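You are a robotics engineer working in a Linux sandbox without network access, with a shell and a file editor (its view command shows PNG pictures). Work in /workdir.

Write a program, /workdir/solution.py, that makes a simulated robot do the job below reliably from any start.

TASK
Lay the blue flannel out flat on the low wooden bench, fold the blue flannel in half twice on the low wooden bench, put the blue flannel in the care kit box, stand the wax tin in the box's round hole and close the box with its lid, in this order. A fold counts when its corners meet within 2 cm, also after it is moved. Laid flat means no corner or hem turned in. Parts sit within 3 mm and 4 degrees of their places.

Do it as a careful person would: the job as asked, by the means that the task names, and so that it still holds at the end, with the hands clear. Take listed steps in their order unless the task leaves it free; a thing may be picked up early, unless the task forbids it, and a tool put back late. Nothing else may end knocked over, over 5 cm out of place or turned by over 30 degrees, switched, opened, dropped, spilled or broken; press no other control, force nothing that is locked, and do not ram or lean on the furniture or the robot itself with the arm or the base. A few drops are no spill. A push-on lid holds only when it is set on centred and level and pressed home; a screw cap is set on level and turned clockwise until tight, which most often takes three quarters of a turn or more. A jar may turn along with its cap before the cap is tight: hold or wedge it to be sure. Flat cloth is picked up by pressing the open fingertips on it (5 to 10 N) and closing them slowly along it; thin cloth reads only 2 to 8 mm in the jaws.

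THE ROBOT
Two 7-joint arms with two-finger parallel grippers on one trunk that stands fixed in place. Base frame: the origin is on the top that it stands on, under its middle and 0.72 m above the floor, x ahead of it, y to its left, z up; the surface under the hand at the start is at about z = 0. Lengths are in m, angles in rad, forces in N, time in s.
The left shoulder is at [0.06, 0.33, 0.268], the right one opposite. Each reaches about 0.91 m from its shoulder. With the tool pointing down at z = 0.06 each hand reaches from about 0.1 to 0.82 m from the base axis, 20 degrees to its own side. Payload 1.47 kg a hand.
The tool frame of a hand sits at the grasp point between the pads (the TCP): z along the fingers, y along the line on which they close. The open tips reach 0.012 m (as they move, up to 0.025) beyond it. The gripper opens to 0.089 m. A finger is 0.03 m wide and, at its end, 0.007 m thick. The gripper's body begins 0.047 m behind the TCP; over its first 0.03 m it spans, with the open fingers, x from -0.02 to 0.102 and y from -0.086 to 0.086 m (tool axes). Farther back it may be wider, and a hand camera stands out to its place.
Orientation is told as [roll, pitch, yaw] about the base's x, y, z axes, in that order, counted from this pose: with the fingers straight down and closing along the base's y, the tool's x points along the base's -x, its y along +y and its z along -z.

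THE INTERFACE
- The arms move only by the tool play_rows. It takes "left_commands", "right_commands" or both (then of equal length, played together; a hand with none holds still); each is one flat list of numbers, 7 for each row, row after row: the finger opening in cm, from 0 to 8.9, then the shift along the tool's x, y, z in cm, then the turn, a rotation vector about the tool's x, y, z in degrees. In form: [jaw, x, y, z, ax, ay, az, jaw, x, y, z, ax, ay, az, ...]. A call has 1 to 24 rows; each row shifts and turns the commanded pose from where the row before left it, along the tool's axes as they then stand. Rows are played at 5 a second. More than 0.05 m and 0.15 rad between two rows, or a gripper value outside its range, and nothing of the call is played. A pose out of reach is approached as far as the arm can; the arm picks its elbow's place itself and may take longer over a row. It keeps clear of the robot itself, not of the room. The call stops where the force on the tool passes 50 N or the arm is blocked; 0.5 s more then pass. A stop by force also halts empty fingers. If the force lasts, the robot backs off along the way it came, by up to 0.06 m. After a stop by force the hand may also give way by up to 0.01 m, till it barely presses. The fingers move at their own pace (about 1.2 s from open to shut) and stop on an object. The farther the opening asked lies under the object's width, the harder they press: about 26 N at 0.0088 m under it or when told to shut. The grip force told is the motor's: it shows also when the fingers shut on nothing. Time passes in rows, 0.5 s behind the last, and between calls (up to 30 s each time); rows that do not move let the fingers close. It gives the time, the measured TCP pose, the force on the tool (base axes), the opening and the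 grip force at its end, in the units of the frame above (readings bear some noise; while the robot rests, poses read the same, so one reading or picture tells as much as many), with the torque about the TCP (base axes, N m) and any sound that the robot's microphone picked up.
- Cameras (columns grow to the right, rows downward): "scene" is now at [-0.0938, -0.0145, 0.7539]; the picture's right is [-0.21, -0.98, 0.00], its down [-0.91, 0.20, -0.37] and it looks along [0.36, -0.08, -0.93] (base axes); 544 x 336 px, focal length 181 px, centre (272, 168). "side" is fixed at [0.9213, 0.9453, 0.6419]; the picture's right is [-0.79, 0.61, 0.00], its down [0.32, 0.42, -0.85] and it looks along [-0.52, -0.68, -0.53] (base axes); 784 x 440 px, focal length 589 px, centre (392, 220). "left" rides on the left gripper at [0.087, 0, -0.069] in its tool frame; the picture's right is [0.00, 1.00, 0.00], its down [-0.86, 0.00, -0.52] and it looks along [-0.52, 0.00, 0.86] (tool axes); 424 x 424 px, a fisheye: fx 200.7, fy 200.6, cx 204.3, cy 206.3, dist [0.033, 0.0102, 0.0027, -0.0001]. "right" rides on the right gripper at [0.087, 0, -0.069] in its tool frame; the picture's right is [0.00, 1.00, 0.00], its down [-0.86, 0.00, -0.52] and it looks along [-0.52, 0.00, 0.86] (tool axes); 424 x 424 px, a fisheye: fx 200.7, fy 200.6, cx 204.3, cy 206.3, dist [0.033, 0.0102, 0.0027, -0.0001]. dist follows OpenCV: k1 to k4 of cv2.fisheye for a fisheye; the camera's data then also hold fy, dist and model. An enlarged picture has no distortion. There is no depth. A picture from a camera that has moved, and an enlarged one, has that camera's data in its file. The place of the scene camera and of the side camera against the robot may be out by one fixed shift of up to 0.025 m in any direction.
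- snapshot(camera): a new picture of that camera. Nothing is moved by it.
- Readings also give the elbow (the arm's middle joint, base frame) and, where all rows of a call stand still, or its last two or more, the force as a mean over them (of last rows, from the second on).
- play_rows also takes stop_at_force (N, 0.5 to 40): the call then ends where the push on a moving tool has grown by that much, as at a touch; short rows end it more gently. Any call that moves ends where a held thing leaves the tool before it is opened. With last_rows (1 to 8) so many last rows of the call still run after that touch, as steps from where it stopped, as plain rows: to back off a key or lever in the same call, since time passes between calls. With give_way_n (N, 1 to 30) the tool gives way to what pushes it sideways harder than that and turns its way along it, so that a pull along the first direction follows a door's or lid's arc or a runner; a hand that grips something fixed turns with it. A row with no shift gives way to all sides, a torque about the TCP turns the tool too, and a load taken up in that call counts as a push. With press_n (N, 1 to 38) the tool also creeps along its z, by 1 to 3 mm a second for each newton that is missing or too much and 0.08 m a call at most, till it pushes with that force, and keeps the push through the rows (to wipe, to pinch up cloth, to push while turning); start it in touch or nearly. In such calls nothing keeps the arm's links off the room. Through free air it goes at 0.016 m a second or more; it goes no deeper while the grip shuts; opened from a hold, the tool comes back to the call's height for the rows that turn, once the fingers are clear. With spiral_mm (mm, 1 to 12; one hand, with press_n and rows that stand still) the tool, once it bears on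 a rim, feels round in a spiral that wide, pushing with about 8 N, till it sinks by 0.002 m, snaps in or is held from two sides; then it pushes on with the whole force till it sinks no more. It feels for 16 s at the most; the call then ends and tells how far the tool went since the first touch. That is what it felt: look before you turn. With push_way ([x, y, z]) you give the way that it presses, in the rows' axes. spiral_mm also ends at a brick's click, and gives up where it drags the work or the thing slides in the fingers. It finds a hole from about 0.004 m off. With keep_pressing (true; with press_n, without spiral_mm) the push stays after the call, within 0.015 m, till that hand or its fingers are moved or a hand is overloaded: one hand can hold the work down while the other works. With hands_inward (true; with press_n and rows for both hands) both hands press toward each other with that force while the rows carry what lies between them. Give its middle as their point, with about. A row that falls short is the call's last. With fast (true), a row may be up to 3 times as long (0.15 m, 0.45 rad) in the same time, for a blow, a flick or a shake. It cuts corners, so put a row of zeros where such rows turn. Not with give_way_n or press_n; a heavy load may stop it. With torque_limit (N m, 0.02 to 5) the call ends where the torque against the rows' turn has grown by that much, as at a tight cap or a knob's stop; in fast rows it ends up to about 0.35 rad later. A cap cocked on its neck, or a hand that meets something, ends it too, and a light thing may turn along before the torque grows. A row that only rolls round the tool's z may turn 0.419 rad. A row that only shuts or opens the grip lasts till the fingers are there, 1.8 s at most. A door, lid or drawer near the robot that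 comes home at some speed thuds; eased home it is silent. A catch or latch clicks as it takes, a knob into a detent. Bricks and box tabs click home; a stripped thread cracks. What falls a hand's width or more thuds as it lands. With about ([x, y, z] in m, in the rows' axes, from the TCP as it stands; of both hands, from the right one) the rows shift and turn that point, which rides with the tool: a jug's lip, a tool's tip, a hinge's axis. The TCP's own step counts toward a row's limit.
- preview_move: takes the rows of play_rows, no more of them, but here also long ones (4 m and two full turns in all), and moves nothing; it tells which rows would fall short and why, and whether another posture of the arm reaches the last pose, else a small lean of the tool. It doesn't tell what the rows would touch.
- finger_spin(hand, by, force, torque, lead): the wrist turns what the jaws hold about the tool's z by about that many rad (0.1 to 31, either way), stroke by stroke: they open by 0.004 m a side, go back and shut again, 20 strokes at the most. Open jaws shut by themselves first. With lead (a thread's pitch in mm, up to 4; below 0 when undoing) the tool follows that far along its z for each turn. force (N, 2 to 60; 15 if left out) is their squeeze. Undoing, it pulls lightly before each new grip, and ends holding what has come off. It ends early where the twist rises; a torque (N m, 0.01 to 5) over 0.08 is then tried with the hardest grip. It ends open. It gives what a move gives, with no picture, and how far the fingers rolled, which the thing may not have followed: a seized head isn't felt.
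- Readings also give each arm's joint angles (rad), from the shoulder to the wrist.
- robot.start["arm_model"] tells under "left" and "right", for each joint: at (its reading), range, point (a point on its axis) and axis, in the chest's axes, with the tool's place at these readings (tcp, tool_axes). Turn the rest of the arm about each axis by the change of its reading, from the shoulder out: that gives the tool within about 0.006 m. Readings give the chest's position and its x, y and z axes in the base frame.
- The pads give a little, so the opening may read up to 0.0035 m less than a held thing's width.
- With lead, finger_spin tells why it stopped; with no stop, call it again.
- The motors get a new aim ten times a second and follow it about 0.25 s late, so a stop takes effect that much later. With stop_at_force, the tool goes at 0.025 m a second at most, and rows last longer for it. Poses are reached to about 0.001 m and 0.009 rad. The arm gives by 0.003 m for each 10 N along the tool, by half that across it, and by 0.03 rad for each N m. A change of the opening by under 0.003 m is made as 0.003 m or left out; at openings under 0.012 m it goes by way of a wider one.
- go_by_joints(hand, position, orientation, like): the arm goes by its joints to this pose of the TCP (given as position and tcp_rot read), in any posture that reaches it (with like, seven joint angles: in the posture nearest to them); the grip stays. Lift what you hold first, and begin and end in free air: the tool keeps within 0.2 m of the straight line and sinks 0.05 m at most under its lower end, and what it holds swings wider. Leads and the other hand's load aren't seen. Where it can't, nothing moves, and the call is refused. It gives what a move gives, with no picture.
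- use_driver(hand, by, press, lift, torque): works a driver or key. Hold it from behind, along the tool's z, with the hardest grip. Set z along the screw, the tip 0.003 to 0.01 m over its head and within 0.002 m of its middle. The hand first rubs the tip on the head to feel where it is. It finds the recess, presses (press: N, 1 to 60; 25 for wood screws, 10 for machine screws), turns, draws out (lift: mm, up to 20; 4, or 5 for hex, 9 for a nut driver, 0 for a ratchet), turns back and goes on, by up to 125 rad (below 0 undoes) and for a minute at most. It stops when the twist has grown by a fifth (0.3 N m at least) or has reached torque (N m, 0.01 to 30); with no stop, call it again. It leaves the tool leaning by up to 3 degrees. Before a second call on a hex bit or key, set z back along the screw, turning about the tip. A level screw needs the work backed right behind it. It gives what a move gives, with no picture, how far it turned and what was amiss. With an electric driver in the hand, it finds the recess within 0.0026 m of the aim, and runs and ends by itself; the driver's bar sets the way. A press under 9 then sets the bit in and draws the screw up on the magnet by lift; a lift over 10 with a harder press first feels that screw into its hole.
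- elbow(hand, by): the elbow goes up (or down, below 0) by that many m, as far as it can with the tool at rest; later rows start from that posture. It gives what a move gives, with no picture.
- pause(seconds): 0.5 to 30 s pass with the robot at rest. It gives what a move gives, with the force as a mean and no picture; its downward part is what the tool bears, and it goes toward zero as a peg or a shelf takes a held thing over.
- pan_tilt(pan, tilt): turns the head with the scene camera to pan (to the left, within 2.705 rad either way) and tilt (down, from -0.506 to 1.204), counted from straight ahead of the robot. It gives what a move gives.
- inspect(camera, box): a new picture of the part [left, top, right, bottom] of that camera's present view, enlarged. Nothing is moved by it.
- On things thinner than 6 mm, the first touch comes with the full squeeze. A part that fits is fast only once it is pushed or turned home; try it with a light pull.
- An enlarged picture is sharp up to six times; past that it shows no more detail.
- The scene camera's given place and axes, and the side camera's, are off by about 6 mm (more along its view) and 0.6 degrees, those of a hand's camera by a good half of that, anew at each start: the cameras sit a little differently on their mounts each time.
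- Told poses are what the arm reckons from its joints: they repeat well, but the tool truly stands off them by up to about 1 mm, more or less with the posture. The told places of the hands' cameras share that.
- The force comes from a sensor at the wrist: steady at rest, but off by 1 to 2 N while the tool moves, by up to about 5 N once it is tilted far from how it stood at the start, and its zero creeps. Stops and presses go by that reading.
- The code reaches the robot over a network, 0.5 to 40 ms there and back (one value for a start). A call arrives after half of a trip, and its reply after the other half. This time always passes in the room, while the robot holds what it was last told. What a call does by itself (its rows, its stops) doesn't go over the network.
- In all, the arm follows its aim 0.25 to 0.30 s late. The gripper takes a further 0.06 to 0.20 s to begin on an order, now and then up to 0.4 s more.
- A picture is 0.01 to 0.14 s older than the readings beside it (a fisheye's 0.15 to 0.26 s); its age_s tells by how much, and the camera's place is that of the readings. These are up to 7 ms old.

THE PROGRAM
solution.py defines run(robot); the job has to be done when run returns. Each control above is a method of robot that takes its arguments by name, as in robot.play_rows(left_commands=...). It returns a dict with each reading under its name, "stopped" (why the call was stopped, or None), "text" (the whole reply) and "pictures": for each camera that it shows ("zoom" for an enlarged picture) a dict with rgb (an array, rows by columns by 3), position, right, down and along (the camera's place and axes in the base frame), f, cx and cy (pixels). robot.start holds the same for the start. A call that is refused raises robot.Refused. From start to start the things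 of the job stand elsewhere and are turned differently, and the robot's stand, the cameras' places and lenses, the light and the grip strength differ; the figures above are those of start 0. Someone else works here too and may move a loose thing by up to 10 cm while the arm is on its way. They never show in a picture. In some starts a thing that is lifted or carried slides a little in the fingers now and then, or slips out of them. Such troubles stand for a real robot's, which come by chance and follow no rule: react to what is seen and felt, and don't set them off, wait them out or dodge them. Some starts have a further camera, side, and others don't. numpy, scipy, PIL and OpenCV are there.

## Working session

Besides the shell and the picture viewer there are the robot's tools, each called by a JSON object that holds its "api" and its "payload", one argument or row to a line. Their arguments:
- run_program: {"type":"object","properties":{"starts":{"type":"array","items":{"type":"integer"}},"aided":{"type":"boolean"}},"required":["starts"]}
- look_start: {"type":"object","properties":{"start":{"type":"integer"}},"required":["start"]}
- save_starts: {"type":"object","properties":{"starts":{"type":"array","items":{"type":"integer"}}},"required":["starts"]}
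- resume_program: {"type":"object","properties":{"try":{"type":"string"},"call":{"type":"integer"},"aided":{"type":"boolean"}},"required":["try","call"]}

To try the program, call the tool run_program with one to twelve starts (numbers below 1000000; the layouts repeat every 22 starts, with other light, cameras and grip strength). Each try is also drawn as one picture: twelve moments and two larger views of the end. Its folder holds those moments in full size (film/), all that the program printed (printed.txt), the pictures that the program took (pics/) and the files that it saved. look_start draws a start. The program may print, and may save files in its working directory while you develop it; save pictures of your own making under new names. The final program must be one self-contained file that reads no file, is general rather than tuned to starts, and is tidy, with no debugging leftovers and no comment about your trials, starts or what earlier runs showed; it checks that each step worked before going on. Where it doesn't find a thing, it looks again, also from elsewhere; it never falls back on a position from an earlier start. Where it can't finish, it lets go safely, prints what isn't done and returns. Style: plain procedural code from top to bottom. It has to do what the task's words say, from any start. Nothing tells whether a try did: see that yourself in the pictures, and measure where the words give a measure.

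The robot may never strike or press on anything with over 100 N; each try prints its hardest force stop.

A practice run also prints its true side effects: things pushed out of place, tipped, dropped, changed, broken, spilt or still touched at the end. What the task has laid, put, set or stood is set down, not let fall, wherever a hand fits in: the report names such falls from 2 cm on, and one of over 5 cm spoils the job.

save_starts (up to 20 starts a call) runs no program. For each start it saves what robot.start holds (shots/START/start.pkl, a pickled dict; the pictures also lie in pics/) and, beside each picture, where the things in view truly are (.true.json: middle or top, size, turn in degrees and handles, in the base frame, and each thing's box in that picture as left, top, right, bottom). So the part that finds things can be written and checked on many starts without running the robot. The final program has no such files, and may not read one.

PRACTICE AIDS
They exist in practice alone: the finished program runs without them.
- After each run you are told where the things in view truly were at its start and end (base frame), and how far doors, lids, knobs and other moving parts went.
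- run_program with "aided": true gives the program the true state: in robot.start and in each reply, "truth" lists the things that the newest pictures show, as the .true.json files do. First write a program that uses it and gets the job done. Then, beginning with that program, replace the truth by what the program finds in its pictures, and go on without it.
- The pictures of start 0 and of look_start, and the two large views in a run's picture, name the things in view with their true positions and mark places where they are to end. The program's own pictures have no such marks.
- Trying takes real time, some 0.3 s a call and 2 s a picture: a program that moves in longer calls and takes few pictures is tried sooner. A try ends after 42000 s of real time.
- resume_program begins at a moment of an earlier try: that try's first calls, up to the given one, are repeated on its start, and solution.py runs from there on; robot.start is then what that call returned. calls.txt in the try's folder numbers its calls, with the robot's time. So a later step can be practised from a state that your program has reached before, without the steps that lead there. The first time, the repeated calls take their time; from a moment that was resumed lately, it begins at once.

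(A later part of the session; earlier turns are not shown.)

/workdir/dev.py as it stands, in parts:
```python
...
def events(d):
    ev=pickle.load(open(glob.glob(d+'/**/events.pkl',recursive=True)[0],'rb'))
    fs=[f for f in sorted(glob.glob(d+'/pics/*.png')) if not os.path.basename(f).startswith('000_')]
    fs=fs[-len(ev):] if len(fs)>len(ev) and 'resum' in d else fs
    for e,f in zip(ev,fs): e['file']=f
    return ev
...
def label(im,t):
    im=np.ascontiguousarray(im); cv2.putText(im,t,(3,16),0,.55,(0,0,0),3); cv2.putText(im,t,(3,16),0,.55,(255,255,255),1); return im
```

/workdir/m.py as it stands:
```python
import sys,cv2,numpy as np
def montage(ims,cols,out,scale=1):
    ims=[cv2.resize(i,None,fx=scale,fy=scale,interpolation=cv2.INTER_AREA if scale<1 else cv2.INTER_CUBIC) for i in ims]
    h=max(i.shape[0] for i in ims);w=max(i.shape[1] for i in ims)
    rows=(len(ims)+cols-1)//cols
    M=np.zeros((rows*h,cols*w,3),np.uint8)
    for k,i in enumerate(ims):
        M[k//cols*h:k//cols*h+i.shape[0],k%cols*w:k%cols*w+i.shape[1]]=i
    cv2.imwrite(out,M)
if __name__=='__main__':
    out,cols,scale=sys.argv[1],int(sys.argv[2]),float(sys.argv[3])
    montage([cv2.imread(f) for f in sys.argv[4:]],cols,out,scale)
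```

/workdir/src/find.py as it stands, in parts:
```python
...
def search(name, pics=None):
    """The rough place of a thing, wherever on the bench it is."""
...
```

```bash
cd /workdir; cat src/rigid.py; cat > raw.py <<'E'
# raw pictures: raw.py out tagregex cols height [maxper] rundirs...
import re
exec(open('/workdir/dev.py').read())
out,rx,cols,H,mx=sys.argv[1:6]; ims=[]; H=int(H)
for d in sys.argv[6:]:
    n=0
    for e in events(d):
        if re.search(rx,e['tag']) and n<int(mx):
            n+=1; im=cv2.imread(e['file']); h,w=im.shape[:2]; m=max((w-h)//2,0)
            ims.append(label(cv2.resize(im[:,m:w-m],(H,H),interpolation=cv2.INTER_AREA),d.split('start')[-1]+' '+e['tag']+' %.0f'%e['clock']))
montage(ims,int(cols),out,1)
E
python3 raw.py v/a.png '^(tin|hole)' 6 300 1 runs/008_start{14,16,17,19,7,18}; python3 raw.py v/b.png '^(tin|hole)' 6 300 6 runs/008_start{20,0,15}
```

```text
# ---------------------------------------------------------------- seeing the box, the lid and the tin
# A place is [x, y, yaw, z, tilt about its x, tilt about its y]. The box's own y points to the end with the round hole.

BOX = np.array([0.212, 0.282])   # the lid has the same outline
RIM, WALL, INSERT, FLOOR = 0.044, 0.006, 0.010, 0.005
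HOLE = np.array([0.0, 0.104, INSERT - RIM])
LID_TOP, LIP = 0.010, 0.006
TIN_RADIUS, TIN_TOP, HOLE_RADIUS = 0.026, 0.031, 0.027
YELLOW, BLUISH = np.array([-1.0, 2.0, -1.0]), np.array([-1.0, 0.0, 1.0])
MAPLE = YELLOW + [0, 0.25, 0]
BENCH = np.zeros(3)              # the logarithm of the bench's colour


def learn_bench(pics):
    colours = []
    for pic in pics:
        image, valid, _ = top_view(pic, pic["position"], 0.25, 0.0, 0.005)
        colours.append(np.log(image[valid] + 3))
    colours = np.vstack(colours)
    level = colours.mean(1, keepdims=True)
    BENCH[:] = np.median(colours - level, 0) + np.median(level)


def mosaic(pics, centre, half, z, cell):
    """The colours of a plane against the bench's, each cell from the picture that sees it most steeply."""
    best, colour = 0.0, 0.0
    for pic in pics:
        image, valid, points = top_view(pic, centre, half, z, cell)
        steep = valid / np.linalg.norm(points - pic["position"], axis=-1)
        colour = np.where((steep > best)[..., None], np.log(cv2.GaussianBlur(image, (0, 0), 0.7) + 3) - BENCH, colour)
        best = np.maximum(best, steep)
    return colour.astype(np.float32), points


def ramp(value, low, high):
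    return np.clip((value - low) / (high - low), 0, 1).astype(np.float32)


def mean_over(grid, patch):
    return cv2.filter2D(grid.astype(np.float32), -1, (patch / patch.sum()).astype(np.float32), borderType=cv2.BORDER_CONSTANT)


def patch_axes(half, cell, yaw):
    steps = np.arange(-round(half / cell), round(half / cell) + 1) * cell
    xy = np.stack(np.meshgrid(steps, steps, indexing="ij"), -1)
    return xy @ heading(yaw), xy @ left_of(heading(yaw))


def stands_out(value, u, v, out, band):
    """By how much the value inside an outline passes the one outside it, on nearly all sides. out: the distance from the outline."""
    sector = np.floor(np.arctan2(v, u) / (np.pi / 4)) % 8
    steps = np.sort([mean_over(value, (sector == k) & (out > -band) & (out < 0)) - mean_over(value, (sector == k) & (out > 0) & (out < band))
                     for k in range(8)], 0)
    return np.maximum(np.minimum(steps[:7].mean(0), 2 * steps[2]), 0)


def best_of(scores, points, yaws, z, least):
    k, i, j = np.unravel_index(np.argmax(scores), np.shape(scores))
    log("rough", points[i, j], scores[k][i, j])
    return np.r_[points[i, j, :2], yaws[k], z, 0, 0] if scores[k][i, j] > least else None


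def rough_lid(pics, centre, half, z=LID_TOP):
    """A maple rectangle with a brass knob in its middle."""
    colour, points = mosaic(pics, centre, half, z, 0.005)
    brass = ramp(colour @ YELLOW, 0.35, 0.6) * ramp(colour[..., 0], -0.9, -0.5)
    knob = cv2.dilate(cv2.blur(brass, (2, 2)), np.ones((11, 11)))
    yaws, scores = np.radians(np.arange(0, 180, 5)), []
    for yaw in yaws:
        u, v = patch_axes(0.21, 0.005, yaw)
        out = np.maximum(np.abs(u) - BOX[0] / 2, np.abs(v) - BOX[1] / 2)
        scores.append(stands_out(np.clip(colour @ MAPLE, -0.3, 0.5), u, v, out, 0.02) * (0.3 + 0.7 * knob))
    return best_of(scores, points, yaws, z, 0.08)


def rough_box(pics, centre, half):
    """A square of green felt, or of flannel, with a strip of maple along one side."""
    colour, points = mosaic(pics, centre, half, 0.015, 0.005)
    lining = ramp(colour[..., 1] - colour[..., 0], 0.17, 0.27)
    wood = ramp(colour @ MAPLE, 0.0, 0.2) * (1 - lining)
    yaws, scores = np.radians(np.arange(0, 360, 5)), []
    for yaw in yaws:
        u, v = patch_axes(0.21, 0.005, yaw)
        out = np.maximum(np.abs(u), np.abs(v + 0.035)) - 0.1
        square = mean_over(lining, out < 0) - mean_over(lining, (out > 0) & (out < 0.025))
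        scores.append(np.maximum(square, 0) * np.sqrt(mean_over(wood, (np.abs(u) < 0.1) & (np.abs(v - 0.1) < 0.035)).clip(0, 1)))
    return best_of(scores, points, yaws, RIM, 0.3)


def rough_tin(pics, centre, half, z=TIN_TOP):
    """A disc of bare metal, which is less brown than the wood around it."""
    colour, points = mosaic(pics, centre, half, z, 0.002)
    u, v = patch_axes(0.04, 0.002, 0)
    return best_of([stands_out(np.clip(colour @ BLUISH, -0.4, 0.4), u, v, np.hypot(u, v) - TIN_RADIUS, 0.01)], points, [0], z, 0.09)


def placed(place, local):
    """Points given in a thing's own axes, in the base frame."""
    turn = Rot.from_euler("z", place[2]) * Rot.from_rotvec([place[4], place[5], 0])
    return np.asarray(local, float) @ turn.as_matrix().T + place[[0, 1, 3]]


def rectangle_edges(size):
    """Points along the sides of a rectangle, and their outward normals."""
    points, normals = [], []
    for normal in ([1, 0], [0, 1], [-1, 0], [0, -1]):
        way = left_of(np.array(normal))
        reach = np.abs(way) @ size / 2 - 0.012
        for along in np.linspace(-reach, reach, 22):
            points.append([*(normal * size / 2 + along * way), 0])
            normals.append([*normal, 0])
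    return np.array(points), np.array(normals, float)


def circle_edges(radius):
    normals = np.c_[heading(np.linspace(0, 2 * np.pi, 40, endpoint=False)).T, np.zeros(40)]
    return radius * normals, normals


def find_steps(pic, points, normals, reach, tint):
    """For each point, the pixel nearby along its normal where the tint falls most sharply."""
    along = np.arange(-reach - 0.004, reach + 0.004, 0.0004)
    across = np.cross(normals, [0, 0, 1])[:, None, None] * np.linspace(-0.002, 0.002, 3)[:, None]
    uv = project(pic, points[:, None, None] + normals[:, None, None] * along[:, None, None] + across)
    colours = np.stack([map_coordinates(pic["rgb"][..., c].astype(float), [uv[..., 1], uv[..., 0]], order=1).mean(2) for c in range(3)], -1)
    step = -gaussian_filter1d(np.log(colours + 3) @ tint, min(1.5 + 300 * reach, 4.0), axis=1, order=1)
    top = step[:, 10:-10].argmax(1) + 10
    offsets = [along[k] + 0.0004 * np.clip(peak_offset(*row[k - 1:k + 2]), -1, 1) for row, k in zip(step, top)]
    seen = clear_view(pic, uv[:, [10, -10], 1]).all(1)
    return project(pic, points + normals * np.array(offsets)[:, None]), seen, step.max(1) > 0.003


def fit_edges(pics, place, edges, tint, free, reaches):
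    """Moves a place till the thing's edges lie where the pictures show them. edges gives their points and normals, in the
    thing's axes, for a camera's eye in those axes. Returns the place and the share of the edges in view that agree."""
    place = np.array(place, float)
    for reach in reaches:
        local, normals, eyes, ways, in_view = [], [], [], [], 0
        for pic in pics:
            origin, eye = placed(place, [0, 0, 0]), frame(pic)[0]
            axes = placed(place, np.eye(3)) - origin
            points, outward = edges(axes @ (eye - origin))
            pixels, seen, clear = find_steps(pic, placed(place, points), outward @ axes, reach, tint)
            use, in_view = seen & clear, in_view + seen.sum()
            local, normals = local + list(points[use]), normals + list(outward[use])
            eyes, ways = eyes + [eye] * use.sum(), ways + list(rays(pic, pixels[use])[1])
        if len(local) < 15:
            return place, 0.0

        def misfit(change):
            trial = place + change @ np.eye(6)[free]
            axes = placed(trial, np.eye(3)) - placed(trial, [0, 0, 0])
            gap, way = (np.array(eyes) - placed(trial, local)) @ axes.T, np.array(ways) @ axes.T
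            return ((gap - way * gap[:, 2:] / way[:, 2:]) * normals).sum(1) * 1000

        change = np.zeros(len(free))
        for scale in (400 * reach, 150 * reach + 0.3):
            change = least_squares(misfit, change, loss="cauchy", f_scale=scale, x_scale=0.01).x
        off = misfit(change)
        place += change @ np.eye(6)[free]
    log("fit", place, len(off), in_view, "bias", np.median(off).round(2), "scatter", np.median(np.abs(off)).round(2))
    return place, (np.abs(off) < 2).sum() / in_view


def hollow(edges, eye, depth):
    """The edges of a hollow where its floor meets the walls that the eye sees, and along the top of the others."""
    points, normals = edges
    points[:, 2] -= depth * (((eye - points) * normals).sum(1) < 0)
    return points, normals


def box_edges(eye):
    """The dark walls against the floor inside and against the bench outside, with the normals pointing into the walls."""
    inner, outer = rectangle_edges(BOX - 2 * WALL), rectangle_edges(BOX)
    inner = hollow(inner, eye, RIM - np.where(inner[0][:, 1] > 0.068, INSERT, FLOOR))
    outer = hollow((outer[0], -outer[1]), eye, RIM)
    return np.vstack([inner[0], outer[0]]), np.vstack([inner[1], outer[1]])


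def fit_box(pics, place):
    return fit_edges(pics, place, box_edges, YELLOW, [0, 1, 2], (0.016, 0.007, 0.003))


def fit_lid(pics, place, free=(0, 1, 2)):
    return fit_edges(pics, place, lambda eye: rectangle_edges(BOX), MAPLE, list(free), (0.016, 0.007, 0.002))


def fit_tin(pics, place, free=(0, 1)):
    return fit_edges(pics, place, lambda eye: circle_edges(TIN_RADIUS), BLUISH, list(free), (0.005, 0.002))


def fit_hole(pics, place, free=(0, 1)):
    return fit_edges(pics, place, lambda eye: hollow(circle_edges(HOLE_RADIUS), eye, INSERT - FLOOR), -MAPLE, list(free), (0.005, 0.002))
```

View /workdir/v/a.png

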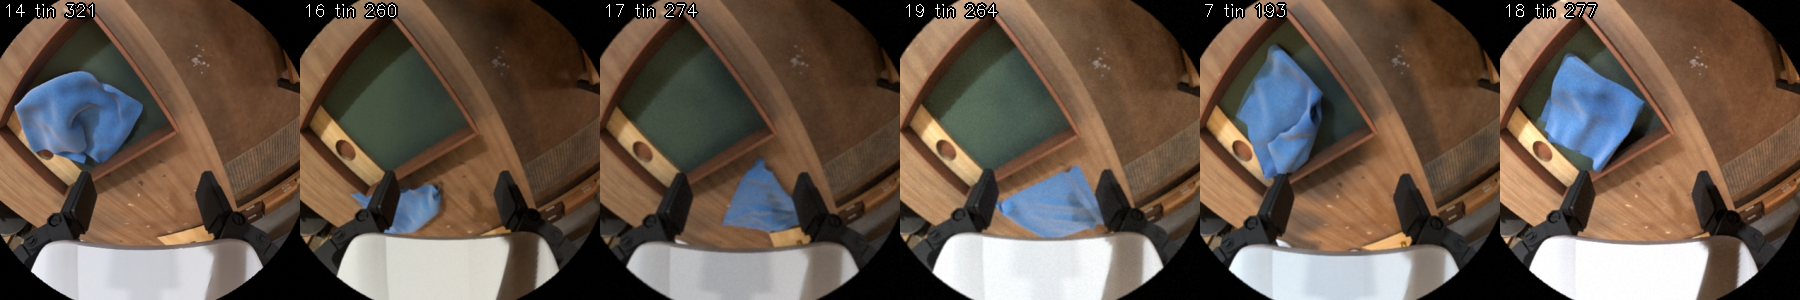

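View /workdir/v/b.png

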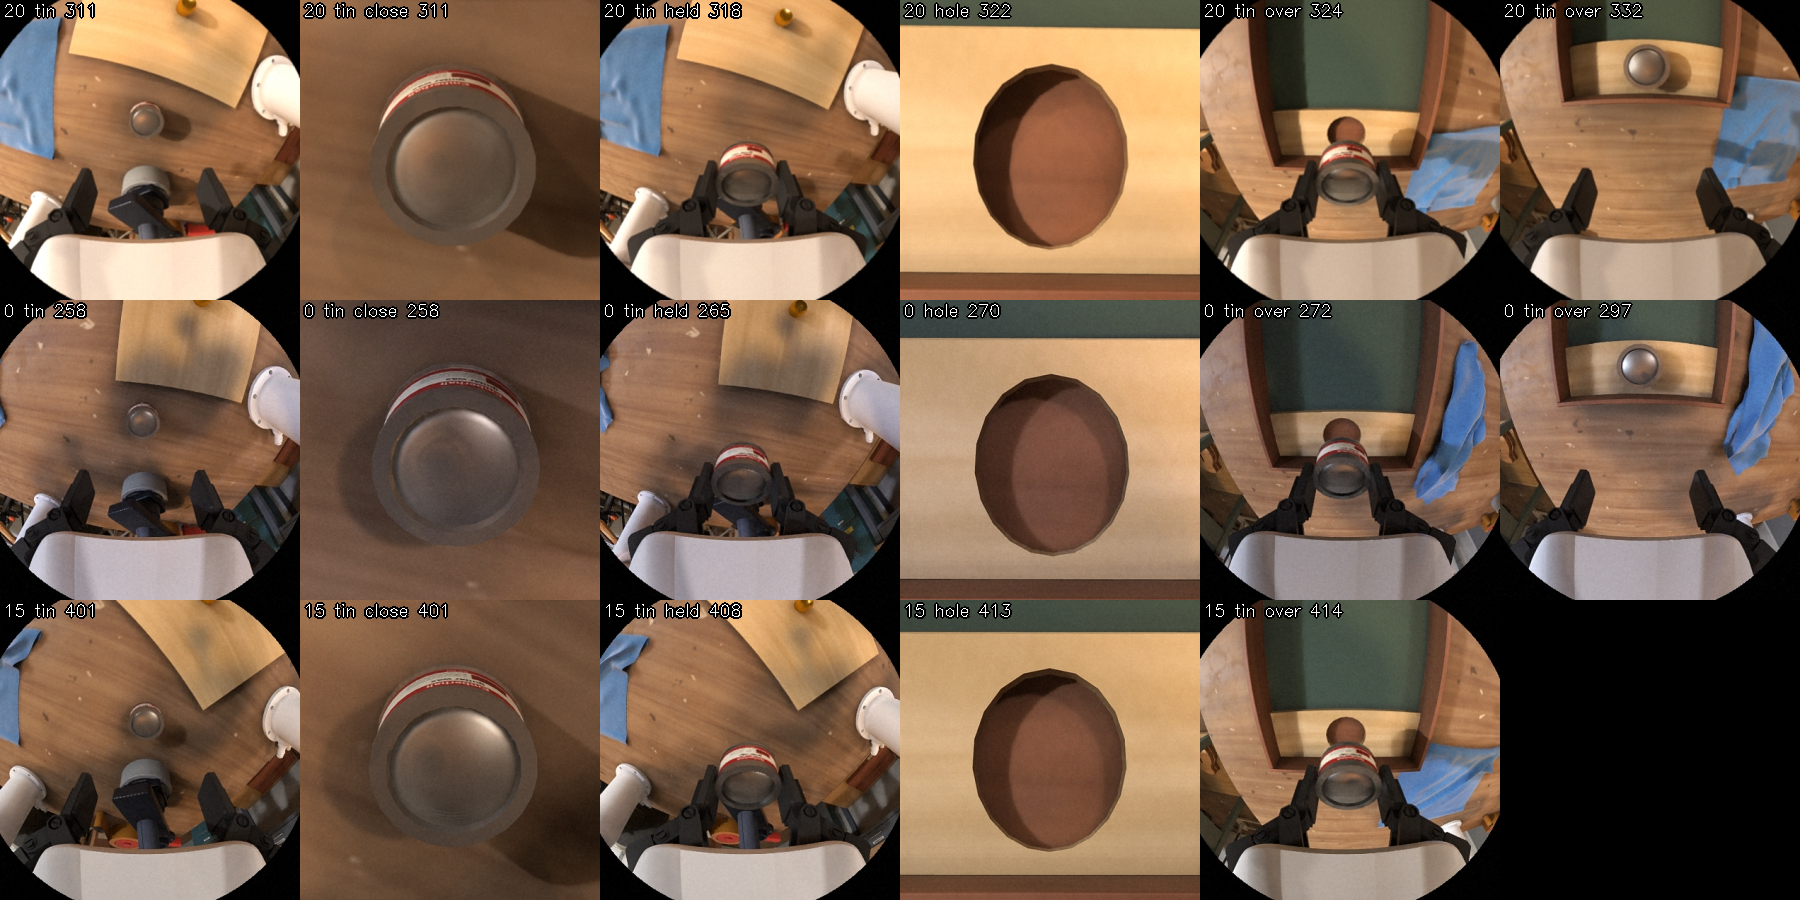

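```bash
cd /workdir; for s in 9 15 18 20 16 17; do echo == $s; grep -E "again|pinched" runs/008_start$s/log.txt | sed 's/np.float64//g; s/array//g' | grep right | head -4 | cut -c1-235; done; python3 raw.py v/a.png '^(tip)' 6 300 2 runs/008_start{9,18,16,17,19,7}
```

```text
== 9
[  55.5   397] again right was [ 0.353 -0.056] true [ 0.349 -0.045  0.002] {'point': ([ 0.3488, -0.0452]), 'inward': ([0.7365, 0.6765]), 'angle': (93.04913582788352), 'blunt': (0.0015714961420680085), 'straight': [60, 60], 'creased': n
[  69.8   618] pinched right [ 0.3619 -0.0333  0.0009 -2.4     0.0056 -0.0017  0.    ] F [-1.9, -0.3, 7.2] w 0.0 1.7 q [-1.234, -0.536, 2.054, 2.372, 0.824, 0.668, -0.555]
[  75.6   703] again right was [ 0.349 -0.045] true [ 0.347 -0.045  0.002] {'point': ([ 0.3485, -0.044 ]), 'inward': ([0.7271, 0.6865]), 'angle': (98.10650914118995), 'blunt': (0.001178464175141042), 'straight': [32, 52], 'creased': np
[  90.7   931] pinched right [ 0.3628 -0.0293  0.0012 -2.384   0.0048 -0.0051  0.    ] F [-0.4, 0.4, 6.6] w 0.0029 3.5 q [-1.257, -0.522, 2.082, 2.363, 0.792, 0.656, -0.543]
== 15
[  89.1   748] again right was [0.279 0.151] true [0.284 0.183 0.005] {'point': ([0.2831, 0.1817]), 'inward': ([0.9423, 0.3349]), 'angle': (98.77605052845753), 'blunt': (0.0011403527283077532), 'straight': [60, 60], 'creased': np.float
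[ 104.4   987] pinched right [0.3006 0.1887 0.0009 0.335  0.0028 0.001  0.    ] F [0.1, -1.2, 7.0] w 0.0 2.2 q [-1.449, -0.733, 2.499, 1.782, 0.583, 0.822, -2.712]
[ 109.9  1066] again right was [0.284 0.183] true [0.281 0.184 0.004] {'point': ([0.2835, 0.1805]), 'inward': ([0.9442, 0.3294]), 'angle': (99.77988020564347), 'blunt': (0.0008434533194038971), 'straight': [56, 56], 'creased': np.float
[ 124.9  1255] pinched right [ 0.3012  0.1924  0.001   0.335   0.0048 -0.0078  0.    ] F [0.5, -0.2, 6.3] w 0.0028 6.0 q [-1.436, -0.745, 2.487, 1.772, 0.592, 0.824, -2.71]
== 18
[  53.9   356] again right was [ 0.32  -0.008] true [0.305 0.01  0.003] {'point': ([0.3045, 0.0096]), 'inward': ([0.7711, 0.6367]), 'angle': (96.45015279558072), 'blunt': (0.0012741701701648308), 'straight': [60, 60], 'creased': np.flo
[  66.0   514] pinched right [ 0.3181  0.021   0.001  -2.454   0.0029 -0.0067  0.    ] F [-1.1, -1.3, 7.1] w 0.0 15.6 q [-1.03, -0.665, 1.99, 2.311, 0.942, 0.766, -0.408]
[  71.2   586] again right was [0.305 0.01 ] true [0.303 0.006 0.002] {'point': ([0.3051, 0.0075]), 'inward': ([0.7737, 0.6336]), 'angle': (96.86873683644022), 'blunt': (0.0012770888533821464), 'straight': [28, 56], 'creased': np.float
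[  86.0   805] pinched right [ 0.3197  0.02    0.0011 -2.459   0.0085 -0.0073  0.    ] F [0.0, 0.6, 6.4] w 0.0028 6.5 q [-1.058, -0.627, 2.018, 2.32, 0.908, 0.735, -0.387]
== 20
[ 100.2   794] pinched right [ 0.2979  0.0898  0.0009 -2.437   0.0004 -0.0036  0.    ] F [0.6, -0.5, 8.0] w 0.0 6.8 q [-1.127, -0.667, 2.159, 2.143, 0.824, 0.771, -0.215]
[ 105.7   892] again right was [0.285 0.078] true [0.28  0.076 0.003] {'point': ([0.28  , 0.0772]), 'inward': ([0.7505, 0.6608]), 'angle': (94.8994661031897), 'blunt': (0.0006373648869604414), 'straight': [28, 52], 'creased': np.float3
[ 121.0  1106] pinched right [ 0.2962  0.0911  0.0014 -2.417   0.0117 -0.0057  0.    ] F [0.7, 0.4, 5.8] w 0.0028 6.5 q [-1.115, -0.667, 2.152, 2.15, 0.841, 0.766, -0.243]
[ 153.0  1401] pinched right [ 0.1677  0.1302  0.0012 -2.404   0.0008  0.0021  0.    ] F [0.4, 0.0, 3.7] w 0.0025 19.5 q [-0.901, -0.576, 2.238, 2.19, 0.723, 0.707, 0.096]
== 16
[  52.4   369] again right was [0.373 0.084] true [0.383 0.148 0.005] {'point': ([0.3821, 0.148 ]), 'inward': ([0.9865, 0.1637]), 'angle': (100.27712460974001), 'blunt': (0.0009474015476298974), 'straight': [40, 60], 'creased': np.floa
[  68.0   636] pinched right [ 0.3994  0.1525  0.0008 -2.974  -0.002  -0.0003  0.    ] F [-1.8, -0.6, 7.7] w 0.0009 0.6 q [-1.405, -1.009, 2.124, 1.651, 0.965, 1.063, 0.243]
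[  73.4   709] again right was [0.383 0.148] true [0.379 0.15  0.006] {'point': ([0.3797, 0.1513]), 'inward': ([0.9909, 0.1344]), 'angle': (89.63440283567708), 'blunt': (0.0008997723488344086), 'straight': [36, 52], 'creased': np.float
[  88.8   942] pinched right [ 0.4007  0.1536  0.0013 -3.0139  0.009  -0.015   0.    ] F [-0.4, -1.3, 7.8] w 0.0027 4.9 q [-1.384, -1.023, 2.101, 1.663, 0.997, 1.054, 0.269]
== 17
[  55.9   415] again right was [0.364 0.005] true [0.358 0.011 0.004] {'point': ([0.3586, 0.0099]), 'inward': ([0.7269, 0.6867]), 'angle': (92.42408925084503), 'blunt': (0.0010222870991139668), 'straight': [60, 60], 'creased': np.float
[  70.3   661] pinched right [ 0.3716  0.0227  0.0009 -2.389   0.0047 -0.0079  0.    ] F [0.7, -0.2, 6.1] w 0.0013 8.7 q [-1.272, -0.668, 2.108, 2.19, 0.867, 0.768, -0.504]
[  75.5   747] again right was [0.358 0.011] true [0.353 0.006 0.004] {'point': ([0.3551, 0.0058]), 'inward': ([0.7159, 0.6982]), 'angle': (91.96603287182039), 'blunt': (0.0013742634363515748), 'straight': [56, 56], 'creased': np.float
[  89.6   989] pinched right [ 0.3683  0.0218  0.0009 -2.376   0.0035 -0.0036  0.    ] F [0.4, 0.1, 6.1] w 0.0023 12.1 q [-1.29, -0.637, 2.135, 2.203, 0.833, 0.747, -0.494]
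```

View /workdir/v/a.png

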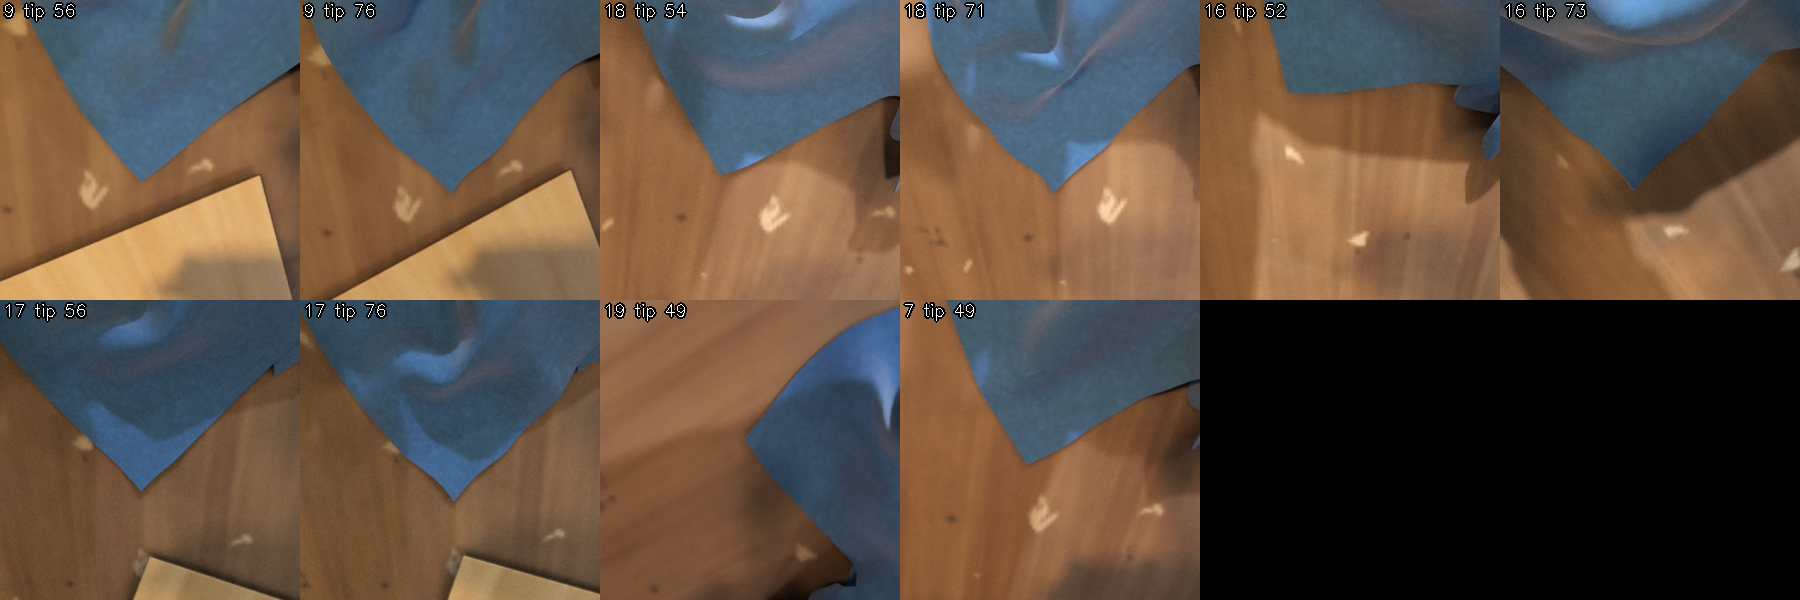

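```bash
cd /workdir; for s in 6 14 15 17 18 19 20 0 7 9; do echo == $s $(head -1 runs/008_start$s/printed.txt | cut -d' ' -f2); grep -E "span |taut true|f1 top|f2 top|over box" runs/008_start$s/log.txt | python3 -c "
import sys,re
for l in sys.stdin:
    if 'span' in l: print('   ',l[15:].strip()[:75],end=' | ')
    else:
        a=eval(re.search(r'\[\[.*\]\]',l).group(0)); print(l[15:22],[int(p[2]*1000) for p in a])
"; done; grep -n "18[89]\.\|1[89][0-9]\.[0-9] s" runs/008_start18/calls.txt | head -12; cat mock.py | head -120
```

```text
== 6 0.0
    span 0.24400000000000002 [-0.11 -0.04  0.71] | taut tr [75, 80, 321, 292]
    span 0.28400000000000003 [-0.   -0.14  0.04  0.14  0.18  0.07  0.42  1.48] | taut tr [308, 321, 57, 68]
    span 0.276 [-0.18 -0.07  0.04  0.11 -0.    0.32  0.92] | taut tr [111, 74, 315, 258]
    span 0.228 [0.95] | taut tr [53, 269, 316, 48]
== 14 -0.004
    span 0.23600000000000002 [0.28 1.8 ] | taut tr [55, 78, 318, 330]
    span 0.28400000000000003 [-0.    0.14 -0.04  0.18  0.07  0.18  0.28  2.65] | taut tr [311, 313, 44, 44]
f1 top  [30, 30, 26, 28]
f2 top  [1, 1, 21, 24]
over bo [16, 7, 47, 52]
== 15 0.0
    span 0.252 [0.14 0.28 0.6  2.55] | taut tr [52, 115, 321, 324]
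    span 0.28400000000000003 [-0.04  0.07  0.04 -0.11  0.14  0.28  0.67  4.31] | taut tr [310, 311, 46, 43]
    span 0.276 [-0.28  0.14 -0.11  0.07  0.04  0.18  3.04] | taut tr [45, 62, 311, 310]
== 17 -0.004
    span 0.252 [-0.14 -0.11 -0.07  2.9 ] | taut tr [46, 82, 324, 334]
    span 0.28400000000000003 [-0.18 -0.07 -0.14 -0.18 -0.04  0.21  0.11  1.7 ] | taut tr [308, 296, 61, 121]
    span 0.26 [-0.07 -0.04  0.14  0.6   1.87] | taut tr [230, 308, 79, 137]
    span 0.24400000000000002 [0.11 0.53 1.41] | taut tr [183, 300, 112, 181]
== 18 0.0
    span 0.252 [ 0.07 -0.04  0.53  2.47] | taut tr [43, 82, 309, 331]
    span 0.28400000000000003 [ 0.18  0.04  0.21 -0.18  0.11  0.35  0.78  2.86] | taut tr [309, 299, 62, 40]
f1 top  [31, 29, 27, 30]
f2 top  [19, 26, 1, 4]
over bo [45, 32, 20, 7]
== 19 0.006
    span 0.26 [ 0.1  -0.03  0.17  0.37  3.31] | taut tr [62, 66, 330, 298]
    span 0.276 [ 0.07 -0.25 -0.    0.   -0.11 -0.07  1.91] | taut tr [310, 296, 60, 42]
    span 0.29200000000000004 [-0.28  0.12 -0.23 -0.17 -0.18 -0.11  0.06  1.16   | taut tr [108, 73, 282, 260]
    span 0.276 [-0.18  0.04 -0.11 -0.07 -0.04  0.25  2.72] | taut tr [303, 296, 60, 81]
== 20 -0.004
    span 0.23600000000000002 [0.53 0.74] | taut tr [43, 77, 311, 331]
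    span 0.26 [0.   0.28 0.14 0.35 3.11] | taut tr [44, 62, 309, 314]
    span 0.28400000000000003 [0.11 0.46 0.21 0.39 0.42 0.14 0.39 1.48] | taut tr [313, 279, 97, 53]
    span 0.228 [0.81] | taut tr [43, 68, 314, 310]
== 0 0.006
    span 0.26 [ 0.04  0.02 -0.18  0.35  2.96] | taut tr [63, 77, 309, 286]
    span 0.28400000000000003 [ 0.04 -0.07  0.07  0.18  0.18  0.07  0.18  3.54] | taut tr [295, 295, 56, 59]
    span 0.276 [-0.05 -0.05  0.09 -0.06 -0.11  0.53  5.14] | taut tr [60, 59, 300, 300]
    span 0.228 [0.04] | taut tr [4, 125, 303, 70]
== 7 -0.004
    span 0.26 [-0.07  0.18  0.11  0.78  4.14] | taut tr [60, 83, 300, 288]
f1 top  [30, 32, 29, 29]
f2 top  [19, 38, 5, 1]
over bo [15, 42, 10, 10]
== 9 0.006
    span 0.24400000000000002 [-0.21  0.14  0.71] | taut tr [59, 68, 322, 329]
105:105 180.8 s play_rows
106:106 181.9 s play_rows
107:107 185.7 s play_rows
108:108 186.8 s go_by_joints
109:109 189.0 s play_rows
110:110 189.0 s snapshot
111:111 191.9 s play_rows
112:112 193.7 s play_rows
113:113 195.9 s play_rows
"""Kinematic stand-in for the robot with a crude renderer: lets all code paths run and checks row limits."""
import sys,pickle,numpy as np,glob,json,os,cv2
from scipy.spatial.transform import Rotation as Rot
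R0=np.diag([-1.,1,-1])
rng=np.random.default_rng(0)
TEX=1+0.12*cv2.GaussianBlur(rng.normal(size=(1600,1600)),(0,0),2)*5
def H(a): return np.array([np.cos(a),np.sin(a)])
def rect(c,yaw,a,b): u,v=H(yaw)*a/2,H(yaw+np.pi/2)*b/2; return np.array([u+v,v-u,-u-v,u-v])+c[:2]
class Mock:
    class Refused(Exception): pass
    def __init__(s,i):
        s.start=pickle.load(open(f'/workdir/shots/{i}/start.pkl','rb')); th={}
        for f in glob.glob(f'/workdir/shots/{i}/pics/*.true.json'):
            for t in json.load(open(f))['things']: th[t['name']]=t
        s.r={k:v for k,v in s.start.items() if k!='pictures'}
        s.box=np.r_[np.array(th['care kit box inside']['top'][:2])+[-.0248,.0248],np.pi/4,0]
        s.lid=np.r_[th['maple box lid']['centre'][:2],np.radians(th['maple box lid']['yaw']),0]; s.tin=np.r_[th['red wax tin']['centre'][:2],0,0]
        oc=np.array(th['blue flannel']['own_corners'])[:,:2]; d=oc[2]-oc[3]; n=np.array([d[1],-d[0]])/np.linalg.norm(d)*0.13
        s.cloth=np.array([oc[3]+n,oc[2]+n,oc[2],oc[3]]); s.own=None; s.held=None; s.cam=s.start['pictures']['left']; s.tell(); s.start['truth']=s.r['truth']; s.start['pictures']={}
    def tell(s):
        oc=np.c_[s.cloth if s.own is None else s.own,[0]*4]
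        s.r['truth']=[dict(name='blue flannel',own_corners=oc.tolist(),centre=[*s.cloth.mean(0),0],top_z=.01,lies_open=.99)]+[dict(name=n,centre=[*p[:2],p[3]],yaw=np.degrees(p[2]),tilt=0) for n,p in(('care kit box',s.box),('maple box lid',s.lid),('red wax tin',s.tin))]
    def pose(s,h): return np.array(s.r[h+'_position']),Rot.from_euler('xyz',s.r[h+'_tcp_rot']).as_matrix()@R0
    def play_rows(s,fast=False,**k):
        s.r['stopped']=None
        for h in('left','right'):
            if h+'_commands' not in k: continue
            rows=np.array(k[h+'_commands']).reshape(-1,7); assert len(rows)<=24
            p,R=s.pose(h); q=list(s.r[h+'_joint angles']); sh=np.array([.06,.33 if h=='left' else -.33]); q[2]=0
            for r in rows:
                m=3 if fast else 1
                assert np.linalg.norm(r[1:4])<=5*m and np.radians(np.linalg.norm(r[4:]))<=.15*m and 0<=r[0]<=8.9,r
                a0=np.arctan2(*(p[:2]-sh)[::-1]); dp=R@r[1:4]/100; p=p+dp;R=R@Rot.from_rotvec(r[4:],degrees=True).as_matrix()
                q[6]+=(-np.radians(r[6])-(np.arctan2(*(p[:2]-sh)[::-1])-a0))*(1 if h=='left' else -1)
                w=p-0.0*R[:,2]-0.3*R[:,2]; d=np.linalg.norm([np.linalg.norm(w[:2]-sh)-0.076,w[2]-0.321])
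                if d>0.655 or abs(q[6])>3.05: print('  !! out of range',h,p.round(3),round(d,3),round(q[6],2))
                if h=='left':
                    if s.held is not None: s.held+=[dp[0],dp[1],-np.radians(r[6]),dp[2]]
                    if r[0]>0.1: s.held=None
                    elif s.held is None:
                        for t in(s.tin,s.lid):
                            if np.linalg.norm(t[:2]-p[:2])<.01 and p[2]<t[3]+.05: s.held=t
            s.r[h+'_position']=list(p);s.r[h+'_tcp_rot']=list(Rot.from_matrix(R@R0).as_euler('xyz'));s.r[h+'_joint angles']=q
            s.r[h+'_grip_width']=max(rows[-1,0]/100,.0025) if s.held is None or h=='right' else (.051 if s.held is s.tin else .02);s.r[h+'_grasp_force']=25
        s.r['clock']+=len(rows)*.2+.5
        return dict(s.r,pictures={})
    def go_by_joints(s,hand,**k): s.r[hand+'_joint angles']=list(s.r[hand+'_joint angles']); s.r[hand+'_joint angles'][2]=0; return dict(s.r,pictures={})
    def pause(s,seconds): return dict(s.r,pictures={})
    def camera(s,h):
        p,R=s.pose(h); al=np.array([-.52,0,.854]); return dict(s.cam,position=p+R@[.087,0,-.069],right=R[:,1],along=R@al,down=R@np.cross(al,[0,1,0]))
    def render(s,c):
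        eye,d=s.g['rays'](c,np.stack(np.meshgrid(np.arange(424.),np.arange(424.)),-1),np.zeros(6)); d[...,2]=np.minimum(d[...,2],-1e-3)
        at=lambda z:(eye+d*((z-eye[2])/d[...,2:]))[...,:2]
        def loc(p,z): q=at(z+p[3])-p[:2]; return q@H(p[2]),q@H(p[2]+np.pi/2)
        ij=((at(0)+.5)*1000).astype(int)%1600; im=TEX[ij[...,0],ij[...,1]][...,None]*np.array([160,120,90.])
        u,v=loc(s.box,.005); ins=(abs(u)<.106)&(abs(v)<.141); im[ins]=(65,80,65); im[ins&(v>.065)]=(130,75,55)
        u,v=loc(s.box,.01); im[(abs(u)<.106)&(abs(v-.103)<.038)&(np.hypot(u,v-.104)>.027)]=(225,185,115)
        q=at(.002); e=np.roll(s.cloth,-1,0)-s.cloth; cr=np.array([e[k,0]*(q[...,1]-s.cloth[k,1])-e[k,1]*(q[...,0]-s.cloth[k,0]) for k in range(4)])
        im[(cr>0).all(0)|(cr<0).all(0)]=(70,120,190)
        for z in np.linspace(0.005,.044,12):
            u,v=loc(s.box,z); o=np.maximum(abs(u)-.106,abs(v)-.141); im[(o<0)&(o>-.006)]=(130,75,55)
        u,v=loc(s.tin,.031); im[np.hypot(u,v)<.026]=(130,120,115)
        u,v=loc(s.lid,.01); im[(abs(u)<.106)&(abs(v)<.141)]=(225,185,115)
        u,v=loc(s.lid,.025); im[np.hypot(u,v)<.01]=(170,120,20)
        s.tell(); return dict(c,rgb=np.clip(cv2.GaussianBlur(im,(0,0),.7),0,255).astype(np.uint8))
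    def snapshot(s,camera): p=s.render(s.camera(camera)); return dict(s.r,pictures={camera:p})
    def inspect(s,camera,box):
        assert min(box)>=0 and max(box)<=424,box
        c=s.camera(camera); _,d=s.g['rays'](c,np.array([[(box[0]+box[2])/2,(box[1]+box[3])/2]]),np.zeros(6)); al=d[0]; ri=np.cross(c['down'],al); ri/=np.linalg.norm(ri)
        p=s.render(dict(position=c['position'],along=al,right=ri,down=np.cross(al,ri),f=212/np.tan((box[2]-box[0])/400),cx=212,cy=212)); return dict(s.r,pictures={'zoom':p})
def hook(g,m):
    def after(name,f):
        o=g[name]
        def w(*a,**k): r=o(*a,**k); f(r,*a); m.tell(); return r
        g[name]=w
    AT=g['AT']; ang=g['angle_of']
    def sp(r,tips,first,plan): m.cloth=rect(plan['centre'],ang(plan['along']),.295,.295)
    def fo(r,points,way,opening,middle,*a): m.cloth=rect(middle,ang(way),.148,.296 if len(points)==2 else .15)
    def bo(r,*a): m.cloth=rect(m.box[:2]+.035*H(-np.pi/4),m.box[2],.15,.15)
    def dr(r,*a): m.cloth=m.cloth+AT['flannel']-m.cloth.mean(0)
    after('spread',sp); after('fold',fo); after('into_box',bo); after('draw_out',dr)
if __name__=='__main__':
    for i in sys.argv[1:]:
        os.makedirs('/tmp/mock'+i,exist_ok=True);os.chdir('/tmp/mock'+i)
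        if os.path.exists('log.txt'): os.remove('log.txt')
        g={};exec(compile(open('/workdir/solution.py').read(),'/workdir/solution.py','exec'),g);m=Mock(int(i));m.g=g;hook(g,m);g['run'](m);print(i,'clock',round(m.r['clock']))
```

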